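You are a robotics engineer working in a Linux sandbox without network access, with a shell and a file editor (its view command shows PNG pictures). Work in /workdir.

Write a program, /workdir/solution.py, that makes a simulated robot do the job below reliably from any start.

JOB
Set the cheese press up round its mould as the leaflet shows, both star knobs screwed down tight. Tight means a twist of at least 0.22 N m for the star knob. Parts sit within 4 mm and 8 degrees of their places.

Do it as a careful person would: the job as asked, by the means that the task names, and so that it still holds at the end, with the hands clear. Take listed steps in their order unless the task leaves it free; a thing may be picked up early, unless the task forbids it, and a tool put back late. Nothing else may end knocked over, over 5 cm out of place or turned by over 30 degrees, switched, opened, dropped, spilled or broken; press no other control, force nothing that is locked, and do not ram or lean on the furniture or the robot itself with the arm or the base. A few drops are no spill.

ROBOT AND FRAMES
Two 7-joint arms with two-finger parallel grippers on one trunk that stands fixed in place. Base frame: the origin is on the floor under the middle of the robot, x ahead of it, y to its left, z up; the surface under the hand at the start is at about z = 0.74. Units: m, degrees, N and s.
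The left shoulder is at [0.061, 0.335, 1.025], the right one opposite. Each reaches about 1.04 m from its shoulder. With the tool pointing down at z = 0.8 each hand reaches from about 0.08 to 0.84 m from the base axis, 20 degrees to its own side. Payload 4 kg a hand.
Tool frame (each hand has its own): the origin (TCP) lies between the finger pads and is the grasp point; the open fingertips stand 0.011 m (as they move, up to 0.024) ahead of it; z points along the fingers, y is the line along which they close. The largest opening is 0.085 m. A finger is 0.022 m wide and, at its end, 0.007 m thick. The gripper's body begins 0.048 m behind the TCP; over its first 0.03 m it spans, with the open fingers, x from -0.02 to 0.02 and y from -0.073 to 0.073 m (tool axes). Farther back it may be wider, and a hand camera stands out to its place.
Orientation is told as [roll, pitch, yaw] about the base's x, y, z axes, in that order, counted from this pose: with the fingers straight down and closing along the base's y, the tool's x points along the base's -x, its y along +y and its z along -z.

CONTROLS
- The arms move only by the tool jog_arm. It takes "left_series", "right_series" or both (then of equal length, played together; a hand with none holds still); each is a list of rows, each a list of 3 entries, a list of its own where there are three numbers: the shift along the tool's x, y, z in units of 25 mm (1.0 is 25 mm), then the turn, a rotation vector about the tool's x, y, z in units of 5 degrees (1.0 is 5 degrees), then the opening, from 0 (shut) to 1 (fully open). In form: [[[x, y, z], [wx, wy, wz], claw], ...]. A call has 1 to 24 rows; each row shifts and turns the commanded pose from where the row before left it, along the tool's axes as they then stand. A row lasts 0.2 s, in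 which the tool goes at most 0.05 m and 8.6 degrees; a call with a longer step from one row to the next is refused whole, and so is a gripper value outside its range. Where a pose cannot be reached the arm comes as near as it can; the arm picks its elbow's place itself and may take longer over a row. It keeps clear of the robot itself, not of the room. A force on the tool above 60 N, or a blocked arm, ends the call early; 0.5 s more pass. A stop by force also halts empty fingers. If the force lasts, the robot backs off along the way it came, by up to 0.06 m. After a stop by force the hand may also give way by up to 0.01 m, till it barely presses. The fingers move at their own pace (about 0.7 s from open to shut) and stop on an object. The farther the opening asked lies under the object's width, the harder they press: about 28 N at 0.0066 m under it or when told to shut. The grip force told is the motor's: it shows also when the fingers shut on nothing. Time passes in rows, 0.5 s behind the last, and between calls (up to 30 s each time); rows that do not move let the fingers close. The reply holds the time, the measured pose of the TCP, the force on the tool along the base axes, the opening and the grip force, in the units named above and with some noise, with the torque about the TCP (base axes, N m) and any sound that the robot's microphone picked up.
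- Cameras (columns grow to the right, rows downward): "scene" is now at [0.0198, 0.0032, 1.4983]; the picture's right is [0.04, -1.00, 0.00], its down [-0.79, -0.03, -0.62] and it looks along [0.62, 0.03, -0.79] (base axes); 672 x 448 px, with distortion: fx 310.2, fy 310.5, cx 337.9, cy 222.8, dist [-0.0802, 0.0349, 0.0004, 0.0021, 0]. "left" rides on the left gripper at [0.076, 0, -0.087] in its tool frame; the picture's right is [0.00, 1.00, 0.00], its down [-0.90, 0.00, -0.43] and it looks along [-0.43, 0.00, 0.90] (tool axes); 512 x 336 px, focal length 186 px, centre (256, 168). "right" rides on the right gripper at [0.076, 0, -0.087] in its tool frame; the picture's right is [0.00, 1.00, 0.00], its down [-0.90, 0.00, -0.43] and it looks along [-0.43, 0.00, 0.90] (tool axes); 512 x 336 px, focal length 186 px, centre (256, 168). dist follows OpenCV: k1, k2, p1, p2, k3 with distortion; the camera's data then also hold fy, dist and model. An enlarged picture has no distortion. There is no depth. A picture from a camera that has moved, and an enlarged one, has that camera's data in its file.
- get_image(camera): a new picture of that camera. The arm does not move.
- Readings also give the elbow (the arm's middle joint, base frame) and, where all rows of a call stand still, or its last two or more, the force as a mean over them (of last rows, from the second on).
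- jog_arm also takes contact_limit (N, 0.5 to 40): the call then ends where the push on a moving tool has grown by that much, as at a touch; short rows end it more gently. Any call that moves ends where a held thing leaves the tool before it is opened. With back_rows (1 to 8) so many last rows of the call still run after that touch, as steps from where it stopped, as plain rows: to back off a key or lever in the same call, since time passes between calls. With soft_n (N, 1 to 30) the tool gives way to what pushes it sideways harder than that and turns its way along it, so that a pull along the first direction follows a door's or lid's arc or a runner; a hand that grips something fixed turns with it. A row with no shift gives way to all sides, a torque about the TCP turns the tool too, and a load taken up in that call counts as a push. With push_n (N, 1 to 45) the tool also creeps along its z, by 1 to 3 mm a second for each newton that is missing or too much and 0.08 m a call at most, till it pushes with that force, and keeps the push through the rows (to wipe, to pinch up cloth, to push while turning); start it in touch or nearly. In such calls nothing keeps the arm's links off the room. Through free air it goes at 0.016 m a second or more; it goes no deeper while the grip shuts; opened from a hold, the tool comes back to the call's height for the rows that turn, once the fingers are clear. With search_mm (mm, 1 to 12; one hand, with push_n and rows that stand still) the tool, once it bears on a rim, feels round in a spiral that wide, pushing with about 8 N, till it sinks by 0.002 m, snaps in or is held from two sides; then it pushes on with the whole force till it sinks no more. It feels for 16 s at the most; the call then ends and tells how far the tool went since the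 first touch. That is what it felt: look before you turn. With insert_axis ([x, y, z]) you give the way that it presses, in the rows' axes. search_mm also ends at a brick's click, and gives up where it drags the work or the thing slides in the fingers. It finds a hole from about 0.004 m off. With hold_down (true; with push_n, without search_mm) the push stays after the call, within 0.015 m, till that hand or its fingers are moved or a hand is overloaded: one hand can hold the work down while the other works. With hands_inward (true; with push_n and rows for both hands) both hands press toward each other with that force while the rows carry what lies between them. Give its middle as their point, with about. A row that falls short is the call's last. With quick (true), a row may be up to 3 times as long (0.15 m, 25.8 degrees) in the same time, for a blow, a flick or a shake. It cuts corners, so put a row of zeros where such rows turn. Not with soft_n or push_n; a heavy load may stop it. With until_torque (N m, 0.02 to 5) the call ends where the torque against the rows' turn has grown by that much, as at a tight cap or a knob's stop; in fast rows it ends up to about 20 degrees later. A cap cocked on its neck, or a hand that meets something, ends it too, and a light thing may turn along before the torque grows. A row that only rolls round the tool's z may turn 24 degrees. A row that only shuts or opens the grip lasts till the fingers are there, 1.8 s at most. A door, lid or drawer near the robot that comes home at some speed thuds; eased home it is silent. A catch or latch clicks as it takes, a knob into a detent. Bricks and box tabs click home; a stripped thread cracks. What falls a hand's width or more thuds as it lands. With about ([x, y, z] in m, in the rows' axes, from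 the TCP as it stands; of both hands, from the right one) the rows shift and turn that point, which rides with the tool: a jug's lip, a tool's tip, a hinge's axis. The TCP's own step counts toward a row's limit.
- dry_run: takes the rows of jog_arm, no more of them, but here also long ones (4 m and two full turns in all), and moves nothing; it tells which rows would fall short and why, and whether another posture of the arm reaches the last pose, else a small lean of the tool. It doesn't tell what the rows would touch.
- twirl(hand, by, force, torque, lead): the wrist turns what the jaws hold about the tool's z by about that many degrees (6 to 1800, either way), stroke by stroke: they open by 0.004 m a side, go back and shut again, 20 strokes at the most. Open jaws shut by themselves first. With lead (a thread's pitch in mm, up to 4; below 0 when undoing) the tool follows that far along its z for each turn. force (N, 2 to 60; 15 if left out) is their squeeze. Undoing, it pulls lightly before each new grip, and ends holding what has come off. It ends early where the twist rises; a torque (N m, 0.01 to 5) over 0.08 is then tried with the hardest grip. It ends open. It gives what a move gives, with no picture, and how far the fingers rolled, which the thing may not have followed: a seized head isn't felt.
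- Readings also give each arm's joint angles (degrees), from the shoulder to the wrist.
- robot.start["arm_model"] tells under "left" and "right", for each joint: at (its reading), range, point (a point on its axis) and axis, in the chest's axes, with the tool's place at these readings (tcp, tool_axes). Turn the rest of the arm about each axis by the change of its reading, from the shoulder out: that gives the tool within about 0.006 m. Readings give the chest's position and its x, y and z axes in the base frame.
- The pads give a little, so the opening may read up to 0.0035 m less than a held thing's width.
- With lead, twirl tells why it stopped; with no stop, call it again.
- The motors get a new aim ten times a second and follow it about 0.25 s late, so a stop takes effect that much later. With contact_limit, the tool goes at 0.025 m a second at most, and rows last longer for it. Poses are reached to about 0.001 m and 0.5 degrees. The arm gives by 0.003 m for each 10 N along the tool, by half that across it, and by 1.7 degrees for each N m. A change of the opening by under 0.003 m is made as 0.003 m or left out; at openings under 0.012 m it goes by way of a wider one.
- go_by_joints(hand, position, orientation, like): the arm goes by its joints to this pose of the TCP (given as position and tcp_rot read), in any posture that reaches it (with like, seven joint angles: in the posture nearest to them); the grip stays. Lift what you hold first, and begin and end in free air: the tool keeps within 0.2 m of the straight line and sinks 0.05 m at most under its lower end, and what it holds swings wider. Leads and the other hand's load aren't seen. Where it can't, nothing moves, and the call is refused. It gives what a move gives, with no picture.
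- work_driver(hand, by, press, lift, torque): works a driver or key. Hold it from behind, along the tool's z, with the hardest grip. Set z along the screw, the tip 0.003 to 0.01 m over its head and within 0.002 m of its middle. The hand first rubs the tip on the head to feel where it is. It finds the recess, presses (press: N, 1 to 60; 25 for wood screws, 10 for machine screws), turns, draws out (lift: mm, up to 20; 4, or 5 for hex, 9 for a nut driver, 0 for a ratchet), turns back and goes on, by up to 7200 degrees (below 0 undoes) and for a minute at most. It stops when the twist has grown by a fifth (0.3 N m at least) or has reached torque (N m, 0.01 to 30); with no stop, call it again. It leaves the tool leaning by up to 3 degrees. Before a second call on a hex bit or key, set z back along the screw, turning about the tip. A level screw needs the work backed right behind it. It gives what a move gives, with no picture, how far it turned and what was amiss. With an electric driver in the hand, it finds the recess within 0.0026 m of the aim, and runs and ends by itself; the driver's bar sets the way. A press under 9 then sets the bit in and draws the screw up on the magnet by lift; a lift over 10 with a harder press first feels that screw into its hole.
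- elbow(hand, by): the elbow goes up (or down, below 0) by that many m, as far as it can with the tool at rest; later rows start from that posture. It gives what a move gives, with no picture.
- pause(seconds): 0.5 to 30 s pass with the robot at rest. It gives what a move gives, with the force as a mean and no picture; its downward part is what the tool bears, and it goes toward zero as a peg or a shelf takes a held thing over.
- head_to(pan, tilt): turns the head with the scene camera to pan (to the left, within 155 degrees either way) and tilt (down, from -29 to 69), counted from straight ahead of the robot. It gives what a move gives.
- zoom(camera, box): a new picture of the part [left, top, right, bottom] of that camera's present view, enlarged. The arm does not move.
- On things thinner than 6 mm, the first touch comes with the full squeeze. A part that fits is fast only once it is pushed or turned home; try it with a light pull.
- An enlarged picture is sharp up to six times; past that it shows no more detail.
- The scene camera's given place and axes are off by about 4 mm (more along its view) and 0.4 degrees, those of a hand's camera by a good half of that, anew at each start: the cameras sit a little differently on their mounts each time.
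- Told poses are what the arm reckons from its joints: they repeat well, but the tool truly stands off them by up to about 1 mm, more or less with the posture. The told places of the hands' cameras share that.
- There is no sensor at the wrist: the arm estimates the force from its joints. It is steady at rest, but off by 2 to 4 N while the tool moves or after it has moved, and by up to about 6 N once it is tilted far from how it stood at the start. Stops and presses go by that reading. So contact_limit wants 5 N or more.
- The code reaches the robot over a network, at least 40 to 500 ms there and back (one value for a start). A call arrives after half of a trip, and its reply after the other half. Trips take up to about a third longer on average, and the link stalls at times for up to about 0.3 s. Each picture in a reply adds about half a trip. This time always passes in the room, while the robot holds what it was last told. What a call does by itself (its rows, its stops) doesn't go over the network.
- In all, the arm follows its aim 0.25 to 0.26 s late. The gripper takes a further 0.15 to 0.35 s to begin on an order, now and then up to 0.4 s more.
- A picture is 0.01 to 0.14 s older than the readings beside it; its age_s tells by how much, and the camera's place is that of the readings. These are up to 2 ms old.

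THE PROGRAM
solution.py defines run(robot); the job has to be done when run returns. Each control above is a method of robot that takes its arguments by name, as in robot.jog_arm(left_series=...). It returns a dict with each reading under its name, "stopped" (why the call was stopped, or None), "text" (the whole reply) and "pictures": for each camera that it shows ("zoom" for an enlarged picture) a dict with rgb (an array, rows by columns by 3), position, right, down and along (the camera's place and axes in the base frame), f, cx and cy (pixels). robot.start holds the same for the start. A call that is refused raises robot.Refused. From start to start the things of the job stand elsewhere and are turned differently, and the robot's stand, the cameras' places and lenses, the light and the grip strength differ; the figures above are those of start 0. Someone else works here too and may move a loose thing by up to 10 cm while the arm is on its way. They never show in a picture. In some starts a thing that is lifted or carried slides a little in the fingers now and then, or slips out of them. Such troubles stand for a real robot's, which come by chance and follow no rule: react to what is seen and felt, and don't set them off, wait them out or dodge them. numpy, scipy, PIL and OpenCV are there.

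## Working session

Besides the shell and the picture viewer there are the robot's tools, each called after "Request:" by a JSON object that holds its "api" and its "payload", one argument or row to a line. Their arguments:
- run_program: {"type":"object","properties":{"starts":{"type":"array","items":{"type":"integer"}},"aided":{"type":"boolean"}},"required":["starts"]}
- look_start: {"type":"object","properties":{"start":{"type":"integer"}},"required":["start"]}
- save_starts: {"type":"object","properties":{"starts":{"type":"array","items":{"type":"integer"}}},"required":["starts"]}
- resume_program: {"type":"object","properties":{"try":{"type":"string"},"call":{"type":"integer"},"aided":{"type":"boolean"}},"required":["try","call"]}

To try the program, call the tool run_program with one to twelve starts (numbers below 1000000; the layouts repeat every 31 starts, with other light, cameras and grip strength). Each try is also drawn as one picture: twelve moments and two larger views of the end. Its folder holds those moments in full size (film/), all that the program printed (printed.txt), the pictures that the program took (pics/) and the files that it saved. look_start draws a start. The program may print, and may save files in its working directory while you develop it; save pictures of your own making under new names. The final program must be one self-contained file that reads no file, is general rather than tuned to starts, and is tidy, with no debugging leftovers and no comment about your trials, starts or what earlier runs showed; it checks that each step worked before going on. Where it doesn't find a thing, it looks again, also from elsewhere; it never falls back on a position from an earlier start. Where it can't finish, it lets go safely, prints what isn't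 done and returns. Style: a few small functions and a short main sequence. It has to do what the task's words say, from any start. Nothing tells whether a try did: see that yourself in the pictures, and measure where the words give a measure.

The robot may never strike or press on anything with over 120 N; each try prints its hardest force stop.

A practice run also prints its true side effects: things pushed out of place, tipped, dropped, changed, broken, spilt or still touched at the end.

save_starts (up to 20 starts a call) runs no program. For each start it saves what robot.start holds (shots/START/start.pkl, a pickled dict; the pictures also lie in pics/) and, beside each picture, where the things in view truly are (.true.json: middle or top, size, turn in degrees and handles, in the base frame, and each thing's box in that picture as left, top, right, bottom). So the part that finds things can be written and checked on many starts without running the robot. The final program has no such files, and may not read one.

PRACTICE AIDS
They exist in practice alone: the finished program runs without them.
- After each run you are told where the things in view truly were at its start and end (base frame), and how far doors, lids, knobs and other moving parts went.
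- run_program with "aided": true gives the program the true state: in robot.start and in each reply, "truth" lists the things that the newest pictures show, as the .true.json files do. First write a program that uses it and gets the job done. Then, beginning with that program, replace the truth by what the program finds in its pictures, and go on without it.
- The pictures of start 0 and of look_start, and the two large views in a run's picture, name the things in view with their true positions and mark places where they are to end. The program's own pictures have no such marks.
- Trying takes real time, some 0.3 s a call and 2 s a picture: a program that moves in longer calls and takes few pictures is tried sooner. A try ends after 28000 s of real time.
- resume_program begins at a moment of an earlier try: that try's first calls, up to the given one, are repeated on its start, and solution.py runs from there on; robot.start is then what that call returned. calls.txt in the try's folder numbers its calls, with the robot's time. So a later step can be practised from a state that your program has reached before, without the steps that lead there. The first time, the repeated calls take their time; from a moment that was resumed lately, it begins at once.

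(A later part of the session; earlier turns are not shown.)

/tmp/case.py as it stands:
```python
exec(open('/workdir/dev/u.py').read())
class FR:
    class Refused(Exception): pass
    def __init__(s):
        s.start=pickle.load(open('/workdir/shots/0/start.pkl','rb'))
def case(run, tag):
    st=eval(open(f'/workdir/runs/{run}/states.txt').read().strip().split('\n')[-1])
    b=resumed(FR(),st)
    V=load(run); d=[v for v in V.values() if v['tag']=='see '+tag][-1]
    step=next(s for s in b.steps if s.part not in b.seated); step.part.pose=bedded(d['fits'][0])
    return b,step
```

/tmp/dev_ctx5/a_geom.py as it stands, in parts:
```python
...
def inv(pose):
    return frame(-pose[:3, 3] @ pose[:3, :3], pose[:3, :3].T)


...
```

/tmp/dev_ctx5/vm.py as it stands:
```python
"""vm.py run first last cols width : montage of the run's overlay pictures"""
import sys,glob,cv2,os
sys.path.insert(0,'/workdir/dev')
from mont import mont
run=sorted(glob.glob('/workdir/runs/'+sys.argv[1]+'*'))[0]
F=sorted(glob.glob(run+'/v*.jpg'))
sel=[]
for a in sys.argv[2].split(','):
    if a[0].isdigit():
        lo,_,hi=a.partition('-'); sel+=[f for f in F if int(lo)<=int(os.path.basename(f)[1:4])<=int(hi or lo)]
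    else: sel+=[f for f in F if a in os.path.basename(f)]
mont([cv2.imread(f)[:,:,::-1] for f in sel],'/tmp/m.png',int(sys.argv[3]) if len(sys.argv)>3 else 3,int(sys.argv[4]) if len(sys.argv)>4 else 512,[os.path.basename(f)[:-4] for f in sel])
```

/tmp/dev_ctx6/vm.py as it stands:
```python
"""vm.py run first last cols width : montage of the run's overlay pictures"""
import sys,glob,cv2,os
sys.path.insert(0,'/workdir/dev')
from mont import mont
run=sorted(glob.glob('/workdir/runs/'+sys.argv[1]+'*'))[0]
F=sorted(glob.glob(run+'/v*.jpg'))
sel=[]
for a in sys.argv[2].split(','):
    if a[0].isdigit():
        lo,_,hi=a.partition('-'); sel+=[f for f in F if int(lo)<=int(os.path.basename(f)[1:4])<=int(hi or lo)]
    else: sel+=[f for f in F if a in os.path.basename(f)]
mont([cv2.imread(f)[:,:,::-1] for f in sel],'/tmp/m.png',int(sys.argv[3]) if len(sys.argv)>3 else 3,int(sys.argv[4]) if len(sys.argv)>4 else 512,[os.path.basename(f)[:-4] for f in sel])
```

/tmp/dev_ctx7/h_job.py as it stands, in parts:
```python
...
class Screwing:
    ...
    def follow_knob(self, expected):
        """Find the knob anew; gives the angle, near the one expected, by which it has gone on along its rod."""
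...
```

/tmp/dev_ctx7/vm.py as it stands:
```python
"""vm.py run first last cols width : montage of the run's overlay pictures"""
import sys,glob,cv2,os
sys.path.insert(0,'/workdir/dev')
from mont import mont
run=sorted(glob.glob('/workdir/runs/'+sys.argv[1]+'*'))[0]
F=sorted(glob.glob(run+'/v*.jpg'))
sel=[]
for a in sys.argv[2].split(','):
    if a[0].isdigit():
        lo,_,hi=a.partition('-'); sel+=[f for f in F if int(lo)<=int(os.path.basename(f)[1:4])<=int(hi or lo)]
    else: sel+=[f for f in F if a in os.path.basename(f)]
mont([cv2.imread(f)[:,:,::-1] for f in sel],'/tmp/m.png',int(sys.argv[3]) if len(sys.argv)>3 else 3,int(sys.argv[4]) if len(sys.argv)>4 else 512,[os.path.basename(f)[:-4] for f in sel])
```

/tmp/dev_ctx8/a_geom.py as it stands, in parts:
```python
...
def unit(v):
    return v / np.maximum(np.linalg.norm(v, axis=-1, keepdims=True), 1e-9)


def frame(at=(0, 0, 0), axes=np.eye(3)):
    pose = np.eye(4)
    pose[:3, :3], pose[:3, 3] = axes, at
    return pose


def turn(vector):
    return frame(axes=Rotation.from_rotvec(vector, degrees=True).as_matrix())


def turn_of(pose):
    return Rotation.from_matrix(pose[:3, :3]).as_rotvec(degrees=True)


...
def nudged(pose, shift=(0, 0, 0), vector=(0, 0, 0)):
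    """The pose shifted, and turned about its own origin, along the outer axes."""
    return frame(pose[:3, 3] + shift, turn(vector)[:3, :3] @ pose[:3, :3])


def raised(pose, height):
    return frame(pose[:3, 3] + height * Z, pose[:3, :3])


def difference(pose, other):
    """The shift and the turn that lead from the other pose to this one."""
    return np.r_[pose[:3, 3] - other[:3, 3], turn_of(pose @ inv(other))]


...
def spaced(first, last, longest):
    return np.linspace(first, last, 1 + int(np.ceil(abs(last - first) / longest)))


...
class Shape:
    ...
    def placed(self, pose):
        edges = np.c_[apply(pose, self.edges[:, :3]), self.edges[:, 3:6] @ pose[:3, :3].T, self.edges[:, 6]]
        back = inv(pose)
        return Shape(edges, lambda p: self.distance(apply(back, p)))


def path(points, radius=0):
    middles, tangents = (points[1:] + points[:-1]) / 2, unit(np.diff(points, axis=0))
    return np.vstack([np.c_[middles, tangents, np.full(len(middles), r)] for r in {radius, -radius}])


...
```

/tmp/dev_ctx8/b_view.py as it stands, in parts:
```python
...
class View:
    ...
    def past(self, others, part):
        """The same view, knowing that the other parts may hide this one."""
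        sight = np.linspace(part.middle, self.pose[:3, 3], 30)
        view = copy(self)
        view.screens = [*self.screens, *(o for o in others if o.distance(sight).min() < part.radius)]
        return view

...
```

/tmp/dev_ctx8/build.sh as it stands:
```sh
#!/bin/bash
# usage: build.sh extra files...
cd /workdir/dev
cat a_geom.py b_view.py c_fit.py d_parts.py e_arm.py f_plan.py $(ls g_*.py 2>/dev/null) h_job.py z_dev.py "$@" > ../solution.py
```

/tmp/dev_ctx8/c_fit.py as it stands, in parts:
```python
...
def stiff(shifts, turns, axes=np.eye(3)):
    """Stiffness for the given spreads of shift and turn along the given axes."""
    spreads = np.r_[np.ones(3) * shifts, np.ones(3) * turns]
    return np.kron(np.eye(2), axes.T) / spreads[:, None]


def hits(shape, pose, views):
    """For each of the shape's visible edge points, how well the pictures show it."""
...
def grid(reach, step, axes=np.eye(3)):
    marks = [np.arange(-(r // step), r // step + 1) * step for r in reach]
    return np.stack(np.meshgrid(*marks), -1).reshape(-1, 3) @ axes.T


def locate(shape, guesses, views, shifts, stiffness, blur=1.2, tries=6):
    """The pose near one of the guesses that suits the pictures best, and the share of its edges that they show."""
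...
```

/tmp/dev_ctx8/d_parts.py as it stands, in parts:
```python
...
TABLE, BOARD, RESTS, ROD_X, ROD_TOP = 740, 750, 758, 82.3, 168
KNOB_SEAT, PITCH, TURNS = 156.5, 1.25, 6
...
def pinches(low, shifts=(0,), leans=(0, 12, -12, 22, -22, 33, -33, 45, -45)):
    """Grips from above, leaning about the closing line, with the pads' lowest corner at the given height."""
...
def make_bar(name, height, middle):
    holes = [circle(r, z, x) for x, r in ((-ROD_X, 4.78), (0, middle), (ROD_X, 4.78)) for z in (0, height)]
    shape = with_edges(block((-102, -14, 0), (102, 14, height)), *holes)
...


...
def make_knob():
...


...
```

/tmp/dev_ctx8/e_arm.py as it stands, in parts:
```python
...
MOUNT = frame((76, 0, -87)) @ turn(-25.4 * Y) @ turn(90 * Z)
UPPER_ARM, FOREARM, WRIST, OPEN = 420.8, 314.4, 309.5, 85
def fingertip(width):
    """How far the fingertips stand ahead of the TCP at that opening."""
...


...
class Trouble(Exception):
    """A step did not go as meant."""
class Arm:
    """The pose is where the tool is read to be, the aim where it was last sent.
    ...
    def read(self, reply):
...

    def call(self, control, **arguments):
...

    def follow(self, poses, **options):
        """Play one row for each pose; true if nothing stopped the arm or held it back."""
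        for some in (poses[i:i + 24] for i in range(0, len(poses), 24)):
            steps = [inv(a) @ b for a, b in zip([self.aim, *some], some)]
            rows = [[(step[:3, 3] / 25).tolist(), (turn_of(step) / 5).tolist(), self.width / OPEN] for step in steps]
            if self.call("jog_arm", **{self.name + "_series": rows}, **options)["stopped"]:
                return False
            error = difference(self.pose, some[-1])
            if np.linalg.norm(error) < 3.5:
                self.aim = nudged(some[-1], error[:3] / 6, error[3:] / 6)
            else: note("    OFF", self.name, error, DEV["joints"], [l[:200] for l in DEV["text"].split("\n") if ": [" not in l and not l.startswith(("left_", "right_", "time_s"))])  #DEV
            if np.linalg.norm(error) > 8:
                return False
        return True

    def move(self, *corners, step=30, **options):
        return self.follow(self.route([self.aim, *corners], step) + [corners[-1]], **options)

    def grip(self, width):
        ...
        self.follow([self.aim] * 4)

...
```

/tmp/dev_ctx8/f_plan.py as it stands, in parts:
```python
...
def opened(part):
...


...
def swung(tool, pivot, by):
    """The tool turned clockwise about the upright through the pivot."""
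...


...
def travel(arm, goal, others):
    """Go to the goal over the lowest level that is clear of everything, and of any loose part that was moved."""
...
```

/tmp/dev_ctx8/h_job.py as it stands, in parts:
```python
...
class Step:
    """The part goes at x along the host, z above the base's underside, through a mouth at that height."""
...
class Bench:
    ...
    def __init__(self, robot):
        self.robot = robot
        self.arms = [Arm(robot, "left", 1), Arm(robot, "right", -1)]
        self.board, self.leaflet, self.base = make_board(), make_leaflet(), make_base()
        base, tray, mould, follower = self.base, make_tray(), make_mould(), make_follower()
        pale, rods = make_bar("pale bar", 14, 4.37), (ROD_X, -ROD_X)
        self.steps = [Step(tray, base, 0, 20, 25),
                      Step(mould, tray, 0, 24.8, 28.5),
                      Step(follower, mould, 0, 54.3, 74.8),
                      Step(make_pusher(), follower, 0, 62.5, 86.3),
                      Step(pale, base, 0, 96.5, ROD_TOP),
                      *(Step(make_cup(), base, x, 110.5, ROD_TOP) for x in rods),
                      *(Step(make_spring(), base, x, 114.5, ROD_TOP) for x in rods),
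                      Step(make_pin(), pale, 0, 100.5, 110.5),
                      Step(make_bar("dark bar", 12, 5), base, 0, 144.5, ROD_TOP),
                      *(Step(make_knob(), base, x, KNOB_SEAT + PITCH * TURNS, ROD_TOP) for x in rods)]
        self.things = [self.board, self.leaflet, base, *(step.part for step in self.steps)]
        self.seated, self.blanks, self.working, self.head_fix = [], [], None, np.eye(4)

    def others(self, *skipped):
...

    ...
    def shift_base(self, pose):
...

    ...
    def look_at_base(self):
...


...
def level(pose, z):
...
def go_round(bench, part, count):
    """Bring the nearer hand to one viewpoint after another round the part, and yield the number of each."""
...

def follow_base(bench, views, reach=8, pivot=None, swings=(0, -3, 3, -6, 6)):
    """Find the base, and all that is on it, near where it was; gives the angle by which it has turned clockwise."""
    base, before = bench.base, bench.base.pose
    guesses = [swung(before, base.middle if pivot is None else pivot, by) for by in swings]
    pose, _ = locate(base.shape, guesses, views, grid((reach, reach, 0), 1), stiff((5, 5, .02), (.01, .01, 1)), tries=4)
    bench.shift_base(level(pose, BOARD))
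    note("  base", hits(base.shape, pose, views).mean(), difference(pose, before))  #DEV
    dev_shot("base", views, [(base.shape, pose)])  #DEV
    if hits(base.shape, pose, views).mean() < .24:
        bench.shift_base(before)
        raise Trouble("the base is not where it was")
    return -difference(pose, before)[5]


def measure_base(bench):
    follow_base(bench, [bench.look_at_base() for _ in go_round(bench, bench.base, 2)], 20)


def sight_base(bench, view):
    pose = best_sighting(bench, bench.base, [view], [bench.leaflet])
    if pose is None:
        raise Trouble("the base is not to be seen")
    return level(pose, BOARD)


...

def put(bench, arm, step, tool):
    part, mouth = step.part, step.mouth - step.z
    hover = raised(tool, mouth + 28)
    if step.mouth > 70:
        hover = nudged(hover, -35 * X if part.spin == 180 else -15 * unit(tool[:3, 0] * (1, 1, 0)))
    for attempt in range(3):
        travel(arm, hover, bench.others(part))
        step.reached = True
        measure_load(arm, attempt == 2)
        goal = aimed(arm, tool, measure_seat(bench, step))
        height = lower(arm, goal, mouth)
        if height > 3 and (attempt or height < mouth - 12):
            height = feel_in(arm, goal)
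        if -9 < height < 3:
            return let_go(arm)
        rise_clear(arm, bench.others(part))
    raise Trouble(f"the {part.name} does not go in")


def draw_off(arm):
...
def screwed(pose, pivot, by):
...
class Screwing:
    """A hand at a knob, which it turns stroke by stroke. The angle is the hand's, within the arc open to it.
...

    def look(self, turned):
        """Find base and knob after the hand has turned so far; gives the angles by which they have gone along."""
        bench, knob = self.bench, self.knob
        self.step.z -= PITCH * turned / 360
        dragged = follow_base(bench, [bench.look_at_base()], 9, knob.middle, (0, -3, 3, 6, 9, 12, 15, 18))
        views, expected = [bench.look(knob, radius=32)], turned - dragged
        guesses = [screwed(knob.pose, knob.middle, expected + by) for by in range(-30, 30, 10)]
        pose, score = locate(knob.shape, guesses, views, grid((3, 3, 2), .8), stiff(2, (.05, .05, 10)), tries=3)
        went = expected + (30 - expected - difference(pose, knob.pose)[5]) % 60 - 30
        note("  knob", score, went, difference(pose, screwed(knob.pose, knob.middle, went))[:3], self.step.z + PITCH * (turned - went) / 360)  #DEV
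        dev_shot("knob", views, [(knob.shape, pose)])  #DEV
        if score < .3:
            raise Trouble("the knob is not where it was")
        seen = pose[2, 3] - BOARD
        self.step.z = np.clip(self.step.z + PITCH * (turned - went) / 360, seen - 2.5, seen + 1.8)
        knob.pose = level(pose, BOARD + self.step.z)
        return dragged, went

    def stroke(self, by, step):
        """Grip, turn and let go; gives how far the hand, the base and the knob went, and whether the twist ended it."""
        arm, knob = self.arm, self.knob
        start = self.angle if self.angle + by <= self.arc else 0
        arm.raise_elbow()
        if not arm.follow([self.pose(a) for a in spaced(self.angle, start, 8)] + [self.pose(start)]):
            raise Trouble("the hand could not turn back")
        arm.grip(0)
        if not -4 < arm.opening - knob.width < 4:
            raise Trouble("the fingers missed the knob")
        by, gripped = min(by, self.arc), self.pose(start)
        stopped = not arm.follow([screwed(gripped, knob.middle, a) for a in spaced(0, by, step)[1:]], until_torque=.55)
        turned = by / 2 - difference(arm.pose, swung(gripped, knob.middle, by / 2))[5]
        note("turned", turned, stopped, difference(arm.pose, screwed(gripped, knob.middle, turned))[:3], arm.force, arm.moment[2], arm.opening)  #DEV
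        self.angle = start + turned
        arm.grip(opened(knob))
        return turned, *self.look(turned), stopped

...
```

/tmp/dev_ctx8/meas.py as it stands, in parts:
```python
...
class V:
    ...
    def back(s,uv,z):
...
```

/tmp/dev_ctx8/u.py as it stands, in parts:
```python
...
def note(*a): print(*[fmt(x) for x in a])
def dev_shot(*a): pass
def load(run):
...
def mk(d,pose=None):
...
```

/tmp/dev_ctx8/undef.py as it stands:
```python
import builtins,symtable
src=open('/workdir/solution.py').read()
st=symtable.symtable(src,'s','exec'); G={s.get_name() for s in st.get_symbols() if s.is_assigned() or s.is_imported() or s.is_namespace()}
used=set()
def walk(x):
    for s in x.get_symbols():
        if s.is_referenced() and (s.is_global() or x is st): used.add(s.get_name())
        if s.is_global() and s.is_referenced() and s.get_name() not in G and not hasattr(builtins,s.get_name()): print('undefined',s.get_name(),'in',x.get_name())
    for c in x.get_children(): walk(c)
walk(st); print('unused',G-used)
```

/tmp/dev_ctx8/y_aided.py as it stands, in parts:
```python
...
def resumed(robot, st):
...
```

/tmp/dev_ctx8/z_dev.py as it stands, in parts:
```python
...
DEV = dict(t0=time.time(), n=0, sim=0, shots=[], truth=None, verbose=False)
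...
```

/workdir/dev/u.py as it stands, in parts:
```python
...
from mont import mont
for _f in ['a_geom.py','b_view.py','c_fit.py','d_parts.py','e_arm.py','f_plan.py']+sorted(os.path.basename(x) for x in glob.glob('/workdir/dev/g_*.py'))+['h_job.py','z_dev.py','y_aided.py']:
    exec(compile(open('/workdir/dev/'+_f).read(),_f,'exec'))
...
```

```bash
cd /workdir; python3 - <<'E'
import glob,os
F=[os.path.basename(f)[1:-4] for f in sorted(glob.glob('runs/031_start129/v*.jpg'))]
print([f for f in F if 'held_knob' in f])
L=[l for l in open('runs/031_start129/log.txt') if '  base ' in l]
i=[k for k,f in enumerate(F) if 'held_knob' in f]
print(F[i[1]-2:i[1]+4], F[i[2]-1:i[2]+4])
E
awk -F'[][ ]' -v a=1300 -v b=1440 '$2>=a && $2<=b' runs/031_start129/log.txt | grep -vE "resync|elbow|survey" | sed -E 's/^\[([0-9]+) r[0-9]+ c[0-9]+\] +/\1 /; s/  +/ /g' | cut -c1-130
```

```text
['128_held_knob', '149_held_knob', '159_held_knob']
['147_see_knob', '148_check_knob', '149_held_knob', '150_base', '151_base', '152_base'] ['158_check_knob', '159_held_knob', '160_base', '161_base', '162_see_knob']
1310 laid [-0.5 -1.08 0.37 -0.12 0.27 0.05] [-1.5 1.6 2. ]
1332 base 0.48 [-1.25 0.12 0. -0. -0. -0.1 ]
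1360 ends [(90, 0.45, 93), (89, 0.29, 15)]
1373 ends [(90, 0.48, 162), (89, 0.32, 38)]
1373 inspect knob 0.48 3 [581.94 241.87 767.42] 89.86 [ 2.78 -0.86 0.01]
1373 plan knob 7.77 (left 44.94 45.00 89.77 -2.24)
1387 check knob 0.57 [ 0.12 0.78 -0.35 -0.1 0. 0.06]
1392 grip knob 34.00 [-1.9 2.2 3.9] [ 0.15 0.31 0.7 -0.12 -0.04 0.01]
1402 held knob steady [(0.69, [1.6, -0.0, 1.2, -0.1, 0.1, 0.1]), (0.37, [5.8, 0.0, -5.8, -0.1, 3.4, -0.1]), (0.69, [1.4, -0.0, 1.4
1402 base 0.69 [-0.84 0.3 -0. 0. -0. 0.05]
1409 above [-0.35 -0.17 -1.06 0.02 0. 0.24]
1411 lowered [-0.35 -0.17 1.04 -0.06 -0.1 0.17] [-2. -0.4 1. ] [-1.2 0.4 3.1] [ 0.03 0.1 -0.19]
1424 ends [(0, 0.61, 180), (179, 0.4, 65)]
1424 inspect knob 0.61 2 [731.2 -17.7 914.46] 0.42 [-0.59 0.07 -0.6 ]
1424 base 0.66 [-0.2 -0.31 -0. -0. 0. -0.33]
1424 placed knob [-0.25 0.14 0.46] 0.42
1424 strokes 7.98 left 33.00 58.92 150
```

```bash
cd /workdir; python3 dev/vm.py 031_start129 149-151,159-161 3 512
```

```text
(no output)
```

View /tmp/m.png

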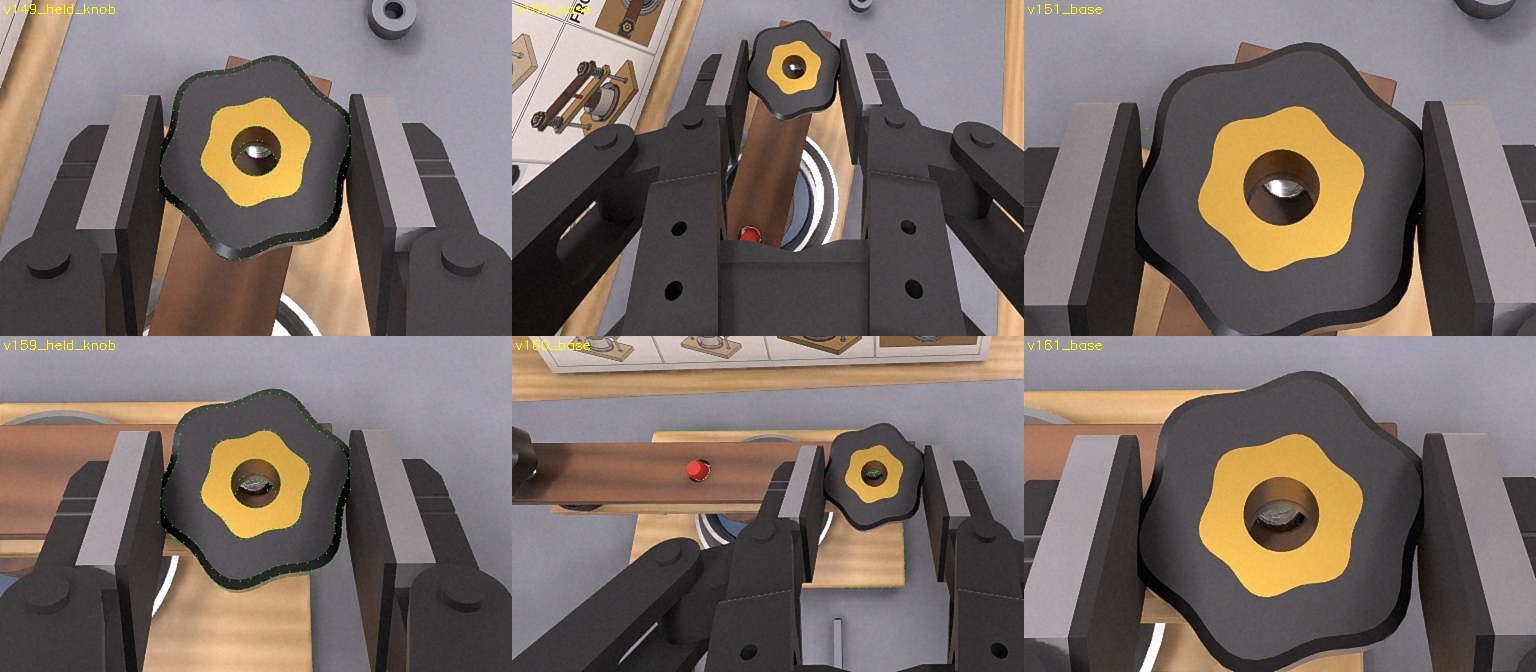

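```bash
cd /workdir/dev; python3 - <<'E'
import re
def sub(f,a,b):
    s=open(f).read(); assert s.count(a)==1,(f,a,s.count(a)); open(f,'w').write(s.replace(a,b))

s=open('e_arm.py').read()
i=s.index('    def follow(self'); j=s.index('    def move(self')
s=s[:i]+'''    def play(self, poses, **options):
        steps = [inv(a) @ b for a, b in zip([self.aim, *poses], poses)]
        rows = [[(step[:3, 3] / 25).tolist(), (turn_of(step) / 5).tolist(), self.width / OPEN] for step in steps]
        return not self.call("jog_arm", **{self.name + "_series": rows}, **options)["stopped"]

    def follow(self, poses, **options):
        """Play one row for each pose; true if nothing stopped the arm or held it back."""
        for some in (poses[i:i + 24] for i in range(0, len(poses), 24)):
            if not self.play(some, **options):
                return False
            if np.linalg.norm(difference(self.pose, some[-1])) > 3.5:
                note("    LAG", self.name, difference(self.pose, some[-1]), self.force)  #DEV
                self.play([self.aim] * 3)
            error = difference(self.pose, some[-1])
            if np.linalg.norm(error) < 3.5:
                self.aim = nudged(some[-1], error[:3] / 6, error[3:] / 6)
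            else: note("    OFF", self.name, error, DEV["joints"], [l[:200] for l in DEV["text"].split("\\n") if ": [" not in l and not l.startswith(("left_", "right_", "time_s"))])  #DEV
            if np.linalg.norm(error) > 8:
                return False
        return True

'''+s[j:]
open('e_arm.py','w').write(s)

s=open('h_job.py').read()
i=s.index('def follow_base('); j=s.index('def measure_base(')
s=s[:i]+'''def follow_base(bench, views, swings=range(-6, 7, 3), pivot=None):
    """Find the base, and all that is on it, near where it was, or turned about the pivot, if one is given.
    Gives the angle by which it has turned clockwise."""
    base, before = bench.base, bench.base.pose
    for spread in (1, 3):
        if pivot is None:
            guesses, reach = [swung(before, base.middle, by) for by in range(-6 * spread, 6 * spread + 1, 3)], 8 * spread
        pose = before
    return 0


'''+s[j:] if False else s
E
grep -n "follow_base" h_job.py
```

```text
152:def follow_base(bench, views, reach=8, pivot=None, swings=(0, -3, 3, -6, 6)):
167:    follow_base(bench, [bench.look_at_base() for _ in go_round(bench, bench.base, 2)], 20)
203:        follow_base(bench, wide)
319:    follow_base(bench, views)
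503:        dragged = follow_base(bench, [bench.look_at_base()], 9, knob.middle, (0, -3, 3, 6, 9, 12, 15, 18))
```

```bash
cd /workdir/dev; python3 - <<'E'
def sub(f,a,b):
    s=open(f).read(); assert s.count(a)==1,(f,a,s.count(a)); open(f,'w').write(s.replace(a,b))
s=open('h_job.py').read()
i=s.index('def follow_base('); j=s.index('def sight_base(')
s=s[:i]+'''def follow_base(bench, views, reaches=(8, 24)):
    """Find the base, and with it all that is on it, near where it was, or else farther off."""
    base, before = bench.base, bench.base.pose
    for reach in reaches:
        guesses = [base.pose @ turn(by * Z) for by in sorted(spaced(-.75 * reach, .75 * reach, 3), key=abs)]
        pose, _ = locate(base.shape, guesses, views, grid((reach, reach, 0), 1), stiff((5, 5, .02), (.01, .01, 1)), tries=4)
        bench.shift_base(level(pose, BOARD))
        score = hits(base.shape, pose, views).mean()
        note("  base", score, difference(pose, before), reach)  #DEV
        if score > .4:
            break
    dev_shot("base", views, [(base.shape, pose)])  #DEV
    if score < .25:
        bench.shift_base(before)
        raise Trouble("the base is not where it was")


def measure_base(bench):
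    follow_base(bench, [bench.look_at_base() for _ in go_round(bench, bench.base, 2)], (24, 8))


'''+s[j:]
i=s.index('    def look(self, turned):'); j=s.index('    def stroke(self')
s=s[:i]+'''    def follow_knob(self, turned):
        """Find the knob, and shift the press with it; gives the knob's pose."""
        knob, views = self.knob, [self.bench.look(self.knob, radius=32)]
        guesses = [screwed(knob.pose, knob.middle, turned + by) for by in range(-30, 30, 10)]
        pose, score = locate(knob.shape, guesses, views, grid((8, 8, 1), .8), stiff((4, 4, 1), (.05, .05, 10)), tries=3)
        dev_shot("knob", views, [(knob.shape, pose)])  #DEV
        self.scores = [score, difference(pose, knob.pose)[:3]]  #DEV
        if score < .3:
            raise Trouble("the knob is not where it was")
        self.bench.shift_base(nudged(self.bench.base.pose, difference(pose, knob.pose)[:3] * (1, 1, 0)))
        return pose

    def follow_bar(self):
        """Find by how much the press has swung round the knob, clockwise."""
        bench, bar, pivot = self.bench, self.bench.top_bar, self.knob.middle
        views, guesses = [bench.look(bar)], [swung(bar.pose, pivot, by) for by in sorted(range(-8, 20), key=abs)]
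        pose, score = locate(bar.shape, guesses, views, np.zeros((1, 3)), stiff((.5, .5, .3), (.1, .1, 1)), tries=3)
        dev_shot("bar", views, [(bar.shape, pose)])  #DEV
        self.scores.append(score)  #DEV
        if score < .25:
            raise Trouble("the press is not where it was")
        dragged = -difference(pose, bar.pose)[5]
        bench.shift_base(swung(bench.base.pose, pivot, dragged))
        return dragged

    def look(self, turned):
        """After the hand has turned so far, give the angles by which the press, and the knob on it, have gone along."""
        knob, pose = self.knob, self.follow_knob(turned)
        dragged = self.follow_bar()
        went = turned - dragged + (30 - turned + dragged - difference(pose, knob.pose)[5]) % 60 - 30
        seen = pose[2, 3] - BOARD
        self.step.z = np.clip(self.step.z - PITCH * went / 360, seen - 2.5, seen + 1.8)
        knob.pose = level(pose, BOARD + self.step.z)
        note("  knob", *self.scores, "drag", dragged, "went", went, "z", self.step.z)  #DEV
        return dragged, went

'''+s[j:]
open('h_job.py','w').write(s)
sub('h_job.py','''        pale, rods = make_bar("pale bar", 14, 4.37), (ROD_X, -ROD_X)''','''        pale, self.top_bar, rods = make_bar("pale bar", 14, 4.37), make_bar("dark bar", 12, 5), (ROD_X, -ROD_X)''')
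sub('h_job.py','''Step(make_bar("dark bar", 12, 5), base, 0, 144.5, ROD_TOP)''','''Step(self.top_bar, base, 0, 144.5, ROD_TOP)''')
E
cat > /tmp/kn.py <<'E'
exec(open('/tmp/case.py').read())
import re
def note(*a): pass
def test(run):
    st=eval(open(f'/workdir/runs/{run}/states.txt').read().strip().split('\n')[-1])
    b=resumed(FR(),st); V=load(run)
    L=[l.split('] ',1)[1].strip() for l in open(f'/workdir/runs/{run}/log.txt')]
    L=[l for l in L if l.startswith(('turned','knob ','TROUBLE'))]
    turns=[];t=0
    for l in L:
        if l.startswith('turned'): t=float(l.split()[1])
        elif l.startswith('knob'): turns.append((t,float(l.split()[2]))); t=0
        else: t=0
    K=[n for n in V if V[n]['tag']=='knob']
    rows=[]
    for n,(t,w) in zip(K,turns):
        kv,bv=mk(V[n]),mk(V[n-1])
        step=min(b.steps[-2:],key=lambda s:np.linalg.norm(s.part.pose[:3,3]-V[n]['fits'][0][:3,3]))
        h=Screwing.__new__(Screwing); h.bench,h.step,h.knob=b,step,step.part
        b.look=lambda part,point=None,radius=None:(kv if part is step.part else bv).past(b.others(part,b.board),part)
        try:
            dr,went=h.look(t)
        except Trouble as e:
            print(n,e,h.scores); continue
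        d=difference(b.base.pose,V[n-1]['fits'][0])
        rows.append([n,h.scores[0],h.scores[2],*h.scores[1],dr,went-w,d[0],d[1],d[5]])
    R=np.array(rows)
    print(run,len(R),'min scores',R[:,1].min().round(2),R[:,2].min().round(2),'med',np.median(R[:,1:3],0),'went diff sd',R[:,7].std().round(2),'yaw diff',R[:,10].mean().round(2),R[:,10].std().round(2))
    for r in R:
        if abs(r[7])>2 or abs(r[6])>1.5 or r[2]<.4: print('   ',r.round(2))
for s in sys.argv[1:]: test('031_start'+s)
E
cd /workdir; (OMP_NUM_THREADS=1 python3 /tmp/kn.py 124 129 126 > /tmp/k1.txt 2>&1 &  OMP_NUM_THREADS=1 python3 /tmp/kn.py 133 134 125 > /tmp/k2.txt 2>&1; wait); cat /tmp/k1.txt /tmp/k2.txt
```

```text
031_start124 63 min scores 0.64 0.27 med [0.69 0.57] went diff sd 1.93 yaw diff 0.27 0.24
    [156.     0.66   0.32   0.14  -0.29  -0.08   0.11  -0.18  -0.45  -1.9    0.29]
    [158.     0.68   0.27  -0.22   0.33  -0.05  -0.02  -0.07  -0.39  -1.93   0.19]
    [160.     0.67   0.29  -0.4   -0.49   0.06   0.19  -0.01  -0.41  -2.01   0.21]
    [162.     0.68   0.32  -0.02  -0.1    0.12   0.01   0.1   -0.52  -2.09   0.31]
    [164.     0.68   0.3   -0.66  -0.37   0.06   0.48  -0.27  -0.15  -2.08   0.01]
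    [166.     0.68   0.28  -0.07   0.09   0.3    0.03  -0.08  -0.01  -2.1   -0.04]
    [168.     0.67   0.27  -0.4   -0.08   0.04  -0.08   0.18  -0.23  -2.08   0.15]
    [170.     0.68   0.27  -0.27  -0.37   0.25   0.24  -0.13  -0.15  -2.14   0.02]
    [172.     0.67   0.4   -0.16  -0.21   0.07  -0.     0.1   -0.29  -2.11   0.12]
    [232.     0.71   0.54  -0.6   -0.08   0.81   0.29 -11.16  -1.52  -1.35   0.54]
    [258.     0.69   0.61  -1.22  -0.04   0.64  -0.04  10.14  -1.71  -7.74   0.5 ]
    [284.     0.72   0.48  -0.19  -2.78   0.66   5.3    0.08   0.73   0.09   0.42]
255 the press is not where it was [np.float64(0.6721247686059405), array([0.01, 0.03, 0.44]), np.float64(0.24121351888111064)]
293 the press is not where it was [np.float64(0.6742063642193367), array([ 0.65, -0.89,  1.11]), np.float64(0.23858782164678824)]
309 the press is not where it was [np.float64(0.6724075717150502), array([-0.13, -0.13,  0.73]), np.float64(0.22242433075912052)]
321 the press is not where it was [np.float64(0.6959807102048928), array([-0.17, -0.34,  1.  ]), np.float64(0.23409869049480586)]
323 the press is not where it was [np.float64(0.67239716104054), array([0.2 , 0.22, 0.91]), np.float64(0.23448113789819394)]
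325 the press is not where it was [np.float64(0.6655935538062084), array([ 1.18, -1.4 ,  0.72]), np.float64(0.24127531540347766)]
031_start129 75 min scores 0.64 0.25 med [0.69 0.56] went diff sd 4.25 yaw diff -0.08 1.82
    [167.     0.72   0.25   0.22  -1.66   0.53  -0.14   0.1    0.23  -0.74   0.11]
    [217.     0.68   0.61  -0.77  -0.08   0.05   0.2   -3.29   4.32  -0.32  -3.02]
    [219.     0.71   0.57  -0.59  -0.34   0.08   0.16   3.03   0.16   0.18   0.  ]
    [257.     0.68   0.39   0.03  -0.22   0.3   -0.18  14.64  -1.01  -0.03   0.99]
    [259.     0.68   0.36   0.02   0.22   0.39  -0.76   0.96  -2.37   0.35   1.96]
    [261.     0.68   0.62  -1.05  -0.25   0.34   1.59  -1.33  -0.57  -0.     0.64]
    [265.     0.68   0.62   0.98   0.22   0.28   7.63 -10.38  14.04  -2.96  -9.82]
    [267.     0.65   0.66   0.06   0.34   0.26   0.14   2.77  10.18  -2.29  -7.05]
    [271.     0.64   0.49   1.5   -1.59   1.12   0.03  29.08  13.8   -4.56   0.17]
    [281.     0.68   0.26  -0.2   -0.1    0.94   0.02   4.68   0.87  -0.93   0.52]
    [295.     0.72   0.26  -0.1   -0.16   0.88   4.17  -4.25  -5.06   1.01  -3.74]
    [297.     0.71   0.28   0.01   0.18   0.84  -6.99   7.     4.57  -2.12   3.27]
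    [299.     0.71   0.31  -0.1    0.12   0.73   2.29  -2.31   1.53  -1.4    0.96]
    [311.     0.68   0.28   0.15   0.14   0.76   0.49   9.81   0.38  -0.88   0.14]
    [327.     0.64   0.38  -7.26   3.1    0.78   2.97  -0.82   0.76  -0.11  -0.22]
218 the press is not where it was [np.float64(0.7103398485712796), array([ 0.03, -0.16, -0.37]), np.float64(0.24979867452255672)]
031_start126 46 min scores 0.63 0.27 med [0.7  0.53] went diff sd 2.74 yaw diff 0.21 0.54
    [165.     0.65   0.35  -1.1   -0.22  -0.52   0.83  -0.6   -0.16  -0.81  -0.12]
    [167.     0.63   0.35   0.02   0.21  -0.71   0.14   0.26  -0.19  -0.67  -0.07]
    [169.     0.67   0.35  -0.32  -0.16  -0.67   0.11  -0.13  -0.16  -0.79  -0.1 ]
    [171.     0.64   0.39  -1.12  -0.26  -0.75   0.47  -0.03  -0.04  -0.76  -0.12]
    [173.     0.67   0.32  -0.51  -0.28  -0.45   0.22  -0.16  -0.1   -1.    -0.19]
    [175.     0.65   0.37  -0.4    0.05  -0.81   0.27  -0.04   0.35  -0.71  -0.34]
    [177.     0.66   0.37  -0.39  -0.4   -0.59   0.45  -0.5    0.76  -1.03  -0.73]
    [179.     0.66   0.36  -0.16  -0.61  -0.6    0.39   0.27   0.67  -1.07  -0.55]
    [181.     0.66   0.3   -0.26   0.4    0.12  -0.43   0.37   0.06  -0.97  -0.18]
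    [198.     0.65   0.6   -1.9    0.3    0.71   0.7   13.64  -0.97   0.1   -0.04]
    [214.     0.71   0.37  -0.15  -0.01  -0.63  -1.46   1.14   1.01   0.43   0.85]
    [216.     0.7    0.37  -0.03   0.09  -0.51  -0.29   0.66   1.92   0.24   1.48]
    [220.     0.71   0.35   0.13   0.02  -0.21  -0.55  12.88   2.81  -0.11   2.06]
    [222.     0.7    0.27  -0.05  -0.2   -0.26  -0.06   0.01   2.96  -0.54   2.08]
031_start133 57 min scores 0.63 0.33 med [0.7  0.58] went diff sd 0.37 yaw diff -0.26 0.37
    [159.     0.68   0.6   -0.37   1.35  -0.4   -1.69   1.16   0.71   0.47   0.79]
    [183.     0.71   0.37   0.01  -0.39  -0.02   0.08  -0.45  -0.4   -0.68   0.19]
    [185.     0.71   0.33   0.61  -0.25   0.19  -0.04  -0.16  -0.07  -0.84   0.02]
    [187.     0.71   0.39  -0.15  -0.04  -0.14   0.03  -0.15  -0.08  -0.54  -0.05]
    [189.     0.71   0.37  -0.    -0.2    0.15   0.04   0.14  -0.11  -0.89   0.02]
    [191.     0.71   0.36   0.     0.24  -0.17   0.02  -0.08  -0.05  -0.68  -0.01]
    [193.     0.7    0.35  -0.16  -0.11   0.17   0.08   0.03  -0.01  -0.74  -0.03]
    [195.     0.71   0.35   0.26   0.11  -0.18  -0.01   0.03  -0.1   -0.64   0.01]
    [197.     0.7    0.39  -0.19  -0.26   0.27   0.42  -0.38   0.52  -0.64  -0.41]
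    [266.     0.64   0.43  -1.26  -5.09   0.84   6.62   0.41  -0.05   1.42  -0.22]
    [284.     0.7    0.51  -2.09  -4.02   0.42   6.22   0.1    0.06   1.43  -0.35]
186 the press is not where it was [np.float64(0.6919939336969535), array([-0.22, -2.04, -0.26]), np.float64(0.24255961614924126)]
031_start134 50 min scores 0.67 0.31 med [0.7  0.53] went diff sd 3.62 yaw diff 0.29 0.35
    [168.     0.69   0.38   0.21  -0.31  -0.24  -0.12   0.11  -0.32  -1.64   0.19]
    [170.     0.69   0.38  -0.44  -0.04  -0.19  -0.01   0.02  -0.46  -1.62   0.26]
    [172.     0.69   0.37  -0.19  -0.32  -0.54   0.13  -0.    -0.35  -1.54   0.24]
    [174.     0.69   0.33  -0.49  -1.16  -0.47   1.12  -0.12  -0.28  -1.58   0.12]
    [176.     0.69   0.34  -0.15  -0.13  -0.4    0.17  -0.08  -0.21  -1.65   0.07]
    [178.     0.7    0.33  -0.17  -0.29  -0.47   0.12  -0.01  -0.03  -1.6    0.  ]
    [180.     0.7    0.34  -0.5    0.09  -0.24   0.08   0.06  -0.09  -1.67   0.06]
    [182.     0.69   0.31  -1.17  -1.44  -0.11   1.17  -0.25   0.01  -1.59  -0.15]
    [184.     0.68   0.34   0.01  -1.15  -0.28   1.09   0.11  -0.01  -1.64  -0.09]
    [188.     0.71   0.62  -0.36   0.32  -0.08   2.27  25.76   0.13   0.39   0.12]
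    [200.     0.7    0.49  -0.39   0.47  -0.09   4.12  -0.89  -1.17  -0.03  -0.33]
    [202.     0.7    0.51  -0.63   0.91   0.06   9.66  -0.    -1.33  -0.4   -0.35]
    [228.     0.69   0.39  -0.12  -0.12   0.69   0.24  -0.32   1.42  -0.56   0.61]
    [234.     0.71   0.49   0.74  -2.16   0.56   1.87   0.31   1.21  -0.97   0.84]
031_start125 55 min scores 0.63 0.25 med [0.67 0.49] went diff sd 0.37 yaw diff -0.08 0.39
    [161.     0.65   0.32  -0.75  -0.53  -0.42   0.77  -0.32  -0.82  -1.33   0.25]
    [163.     0.68   0.25   0.07  -0.08  -0.47   0.39  -0.4   -0.32  -1.38  -0.14]
    [165.     0.65   0.26  -0.79  -0.24  -0.43  -0.12   0.31  -0.83  -1.35   0.22]
    [167.     0.67   0.28  -0.08  -0.26  -0.59   0.45  -0.31  -0.22  -1.23  -0.11]
    [169.     0.65   0.3   -0.16   0.24  -0.69  -0.3    0.43  -0.58  -1.33   0.19]
    [171.     0.68   0.29  -1.    -0.48  -0.62   0.66  -0.49  -0.06  -1.23  -0.21]
    [173.     0.65   0.27  -0.2   -0.63  -0.36   0.25  -0.1   -0.01  -1.32  -0.33]
    [175.     0.66   0.32  -0.38  -0.31  -0.34   0.54  -0.41   0.57  -1.42  -0.72]
    [177.     0.68   0.31  -0.06   0.03   0.46   0.55  -0.42   1.2   -1.33  -1.22]
    [247.     0.66   0.4    0.16  -0.16   0.28   0.32  -0.27  -0.82  -0.45  -0.27]
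```

```bash
cd /workdir/dev; python3 - <<'E'
s=open('h_job.py').read()
i=s.index('    def follow_bar(self):'); j=s.index('    def look(self, turned):')
s=s[:i]+'''    def follow_press(self):
        """Find by how much the press has swung round the knob, clockwise."""
        bench, base, pivot = self.bench, self.bench.base, self.knob.middle
        shape = base.shape + bench.top_bar.shape.placed(inv(base.pose) @ bench.top_bar.pose)
        if os.environ.get("ONLY"): shape = base.shape
        views, guesses = [bench.look_at_base()], [swung(base.pose, pivot, by) for by in sorted(range(-8, 20), key=abs)]
        pose, score = locate(shape, guesses, views, np.zeros((1, 3)), stiff((.7, .7, .02), (.01, .01, 1)), tries=3)
        dev_shot("press", views, [(shape, pose)])  #DEV
        self.scores.append(score)  #DEV
        if score < .2:
            raise Trouble("the press is not where it was")
        dragged = -difference(pose, base.pose)[5]
        bench.shift_base(swung(base.pose, pivot, dragged))
        return dragged

'''+s[j:].replace('self.follow_bar()','self.follow_press()')
open('h_job.py','w').write(s)
E
sed -i 's/if abs(r\[7\])>2 or abs(r\[6\])>1.5 or r\[2\]<.4/if abs(r[10])>1.2 or r[2]<.36/' /tmp/kn.py
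cd /workdir; (OMP_NUM_THREADS=1 python3 /tmp/kn.py 124 129 126 133 134 125 > /tmp/k1.txt 2>&1 &  ONLY=1 OMP_NUM_THREADS=1 python3 /tmp/kn.py 124 129 126 133 134 125 > /tmp/k2.txt 2>&1; wait); cat /tmp/k1.txt; echo; cat /tmp/k2.txt
```

```text
Still running in the background as job /tmp/bash_jobs.1000/922fb9bb8498 (pid 10653).
```

```bash
cat /tmp/k1.txt | cut -c1-130; echo; cat /tmp/k2.txt | cut -c1-130
```

```text
031_start124 63 min scores 0.64 0.32 med [0.69 0.57] went diff sd 1.93 yaw diff 0.09 0.16
    [156.     0.66   0.32   0.14  -0.29  -0.08   0.1   -0.17  -0.06  -1.89   0.02]
    [158.     0.68   0.34  -0.22   0.33  -0.05  -0.04  -0.05  -0.04  -1.93  -0.06]
    [160.     0.67   0.33  -0.4   -0.49   0.06   0.17   0.01  -0.08  -2.01  -0.02]
    [162.     0.68   0.35  -0.02  -0.1    0.12   0.12  -0.    -0.04  -2.09  -0.03]
    [164.     0.68   0.35  -0.66  -0.37   0.06   0.22  -0.01  -0.03  -2.08  -0.07]
    [168.     0.67   0.35  -0.4   -0.08   0.04   0.11  -0.     0.06  -2.07  -0.05]
031_start129 81 min scores 0.65 0.36 med [0.69 0.59] went diff sd 3.51 yaw diff -0.33 1.7
    [217.     0.68   0.66  -0.77  -0.08   0.05   0.1   -3.19   4.01  -0.3   -2.81]
    [265.     0.68   0.36   0.98   0.22   0.28   7.43 -10.18  14.79  -3.18 -10.37]
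    [267.     0.65   0.5    0.06   0.34   0.26   0.18   2.73  11.    -2.53  -7.64]
    [269.     0.66   0.54  -0.25  -0.14   0.56   0.16  -0.41  11.54  -2.91  -8.05]
031_start126 47 min scores 0.63 0.42 med [0.7  0.58] went diff sd 1.99 yaw diff 0.0 0.11
031_start133 57 min scores 0.63 0.33 med [0.7  0.55] went diff sd 0.31 yaw diff -0.03 0.28
    [223.     0.69   0.33   0.05  -0.09   0.33   0.06   0.02   0.21   1.48  -0.04]
031_start134 51 min scores 0.67 0.35 med [0.7  0.62] went diff sd 0.29 yaw diff -0.02 0.22
    [216.     0.72   0.35   0.09   0.4    1.03   0.06  -0.08   0.25   1.25  -0.13]
031_start125 55 min scores 0.63 0.33 med [0.67 0.54] went diff sd 0.22 yaw diff 0.0 0.19
    [177.     0.68   0.33  -0.06   0.03   0.46   0.05   0.08  -0.47  -1.47  -0.05]
    [223.     0.69   0.35   0.22  -0.21   0.32   0.03   0.01  -0.2    1.66  -0.11]

031_start124 63 min scores 0.64 0.43 med [0.69 0.61] went diff sd 1.94 yaw diff -0.01 0.07
031_start129 81 min scores 0.65 0.38 med [0.69 0.69] went diff sd 3.39 yaw diff -0.34 1.31
    [217.     0.68   0.63  -0.77  -0.08   0.05   0.21  -3.3    4.59  -0.33  -3.22]
    [265.     0.68   0.39   0.98   0.22   0.28   1.23  -3.98   5.89  -1.07  -3.98]
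    [267.     0.65   0.38   0.06   0.34   0.28   6.51  -3.6   10.92  -2.51  -7.59]
    [269.     0.66   0.79  -0.25  -0.14   0.56   0.06  -0.31  11.33  -2.84  -7.9 ]
031_start126 47 min scores 0.63 0.51 med [0.7  0.64] went diff sd 1.98 yaw diff 0.0 0.02
031_start133 57 min scores 0.63 0.39 med [0.7  0.63] went diff sd 0.28 yaw diff -0.01 0.27
031_start134 51 min scores 0.67 0.34 med [0.7 0.7] went diff sd 0.16 yaw diff -0.03 0.14
    [202.     0.7    0.34  -0.66   0.92   0.63   9.74  -0.08  -0.8   -0.52  -0.76]
031_start125 55 min scores 0.63 0.34 med [0.67 0.65] went diff sd 0.18 yaw diff -0.01 0.11
    [219.     0.69   0.34  -0.15   0.19   0.71   0.17  -0.12  -0.57   1.67  -0.11]
```

```bash
cd /workdir/dev; python3 - <<'E'
def sub(f,a,b):
    s=open(f).read(); assert s.count(a)==1,(f,a,s.count(a)); open(f,'w').write(s.replace(a,b))
sub('h_job.py','''        if os.environ.get("ONLY"): shape = base.shape\n''','')
sub('h_job.py','''def put(bench, arm, step, tool):
    part, mouth = step.part, step.mouth - step.z
    hover = raised(tool, mouth + 28)
    if step.mouth > 70:
        hover = nudged(hover, -35 * X if part.spin == 180 else -15 * unit(tool[:3, 0] * (1, 1, 0)))
    for attempt in range(3):
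        travel(arm, hover, bench.others(part))
''','''def hover(arm, step, tool):
    """The tool pose over the seat from which the camera sees the seat's mouth past the load."""
    above, side = raised(tool, step.mouth - step.z + 28), unit(tool[:3, 0] * (1, 1, 0))
    sight = (tool @ MOUNT - tool @ arm.hold)[:3, 3]
    aside = 35 * X if step.part.spin == 180 else side * np.clip(32 - 28 * sight @ side / sight[2], 15, 40)
    return nudged(above, -aside) if step.mouth > 70 else above


def put(bench, arm, step, tool):
    part, mouth = step.part, step.mouth - step.z
    for attempt in range(3):
        travel(arm, hover(arm, step, tool), bench.others(part))
''')
E
cat > x8.py <<'E'


# ---- practice only: forced drops and a loosening test
_follow, _set_up, DROPS = Arm.follow, set_up_press, []


def follow_dropping(self, poses, **o):
    if self.load and self.load.name in DROPS and len(poses) > 9 and not o:
        DROPS.remove(self.load.name)
        _follow(self, poses[:DEV["rng"].integers(3, int(len(poses) * .7))])
        note("TROUBLE forced drop", self.load.name, self.pose[:3, 3])
        w = self.width
        self.grip(self.load.width + 10)
        self.grip(w)
    return _follow(self, poses, **o)


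def loosen(bench):
    for step in bench.steps[-2:]:
        hand = Screwing(bench, step)
        arm, a0 = hand.arm, min(hand.arc, 30)
        arm.follow([hand.pose(a) for a in spaced(0, a0, 8)] + [hand.pose(a0)] * 2)
        m = [arm.moment[2]]
        arm.grip(0)
        m.append(arm.moment[2])
        g = hand.pose(a0)
        for a in np.arange(1.5, 28, 1.5):
            arm.follow([screwed(g, hand.knob.middle, -a)] * 3)
            m.append(arm.moment[2])
        arm.grip(opened(hand.knob))
        note("TIGHT loosen", (np.array(m) * 100).round().astype(int).tolist(), hand.look(-27))
        draw_off(arm)


def set_up_press(bench):
    DEV["rng"] = rng = np.random.default_rng(int(abs(bench.robot.start["pictures"]["scene"]["f"]) * 1000))
    DROPS.extend(rng.choice(["tray", "mould", "follower", "pusher block", "pale bar", "spring cup", "spring", "dark bar", "knob"], 2, replace=False).tolist())
    DROPS.extend(["pin"] * int(rng.random() < .65))
    note("TROUBLE planned drops", DROPS)
    Arm.follow = follow_dropping
    _set_up(bench)
    note("JOB DONE")
    loosen(bench)
E
./build.sh y_aided.py x8.py; python3 undef.py; cd ..; python3 - <<'E'
exec(open('/workdir/dev/u.py').read())
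for lean in (0,22,45,-22,-45):
    part=make_knob(); g=[g for c,g in pinches(6,(0,),(lean,))][0]
    tool=g@frame(-fingertip(33)*Z)
    class A: hold=inv(tool)
    st=Step(part,None,82,164,168)
    print(lean,(hover(A,st,tool)-tool)[:3,3],(tool@MOUNT)[:3,3])
E
```

```text
unused {'aided_bench', 'dev_truth', 'resumed', 'run'}
0 [-15.   0.  32.] [ 76.     0.   116.48]
22 [-15.   0.  32.] [107.27   0.    84.08]
45 [-15.   0.  32.] [124.08   0.    38.16]
-22 [-25.32   0.    32.  ] [ 33.66   0.   141.02]
-45 [-35.19   0.    32.  ] [-16.6    0.   145.64]
```

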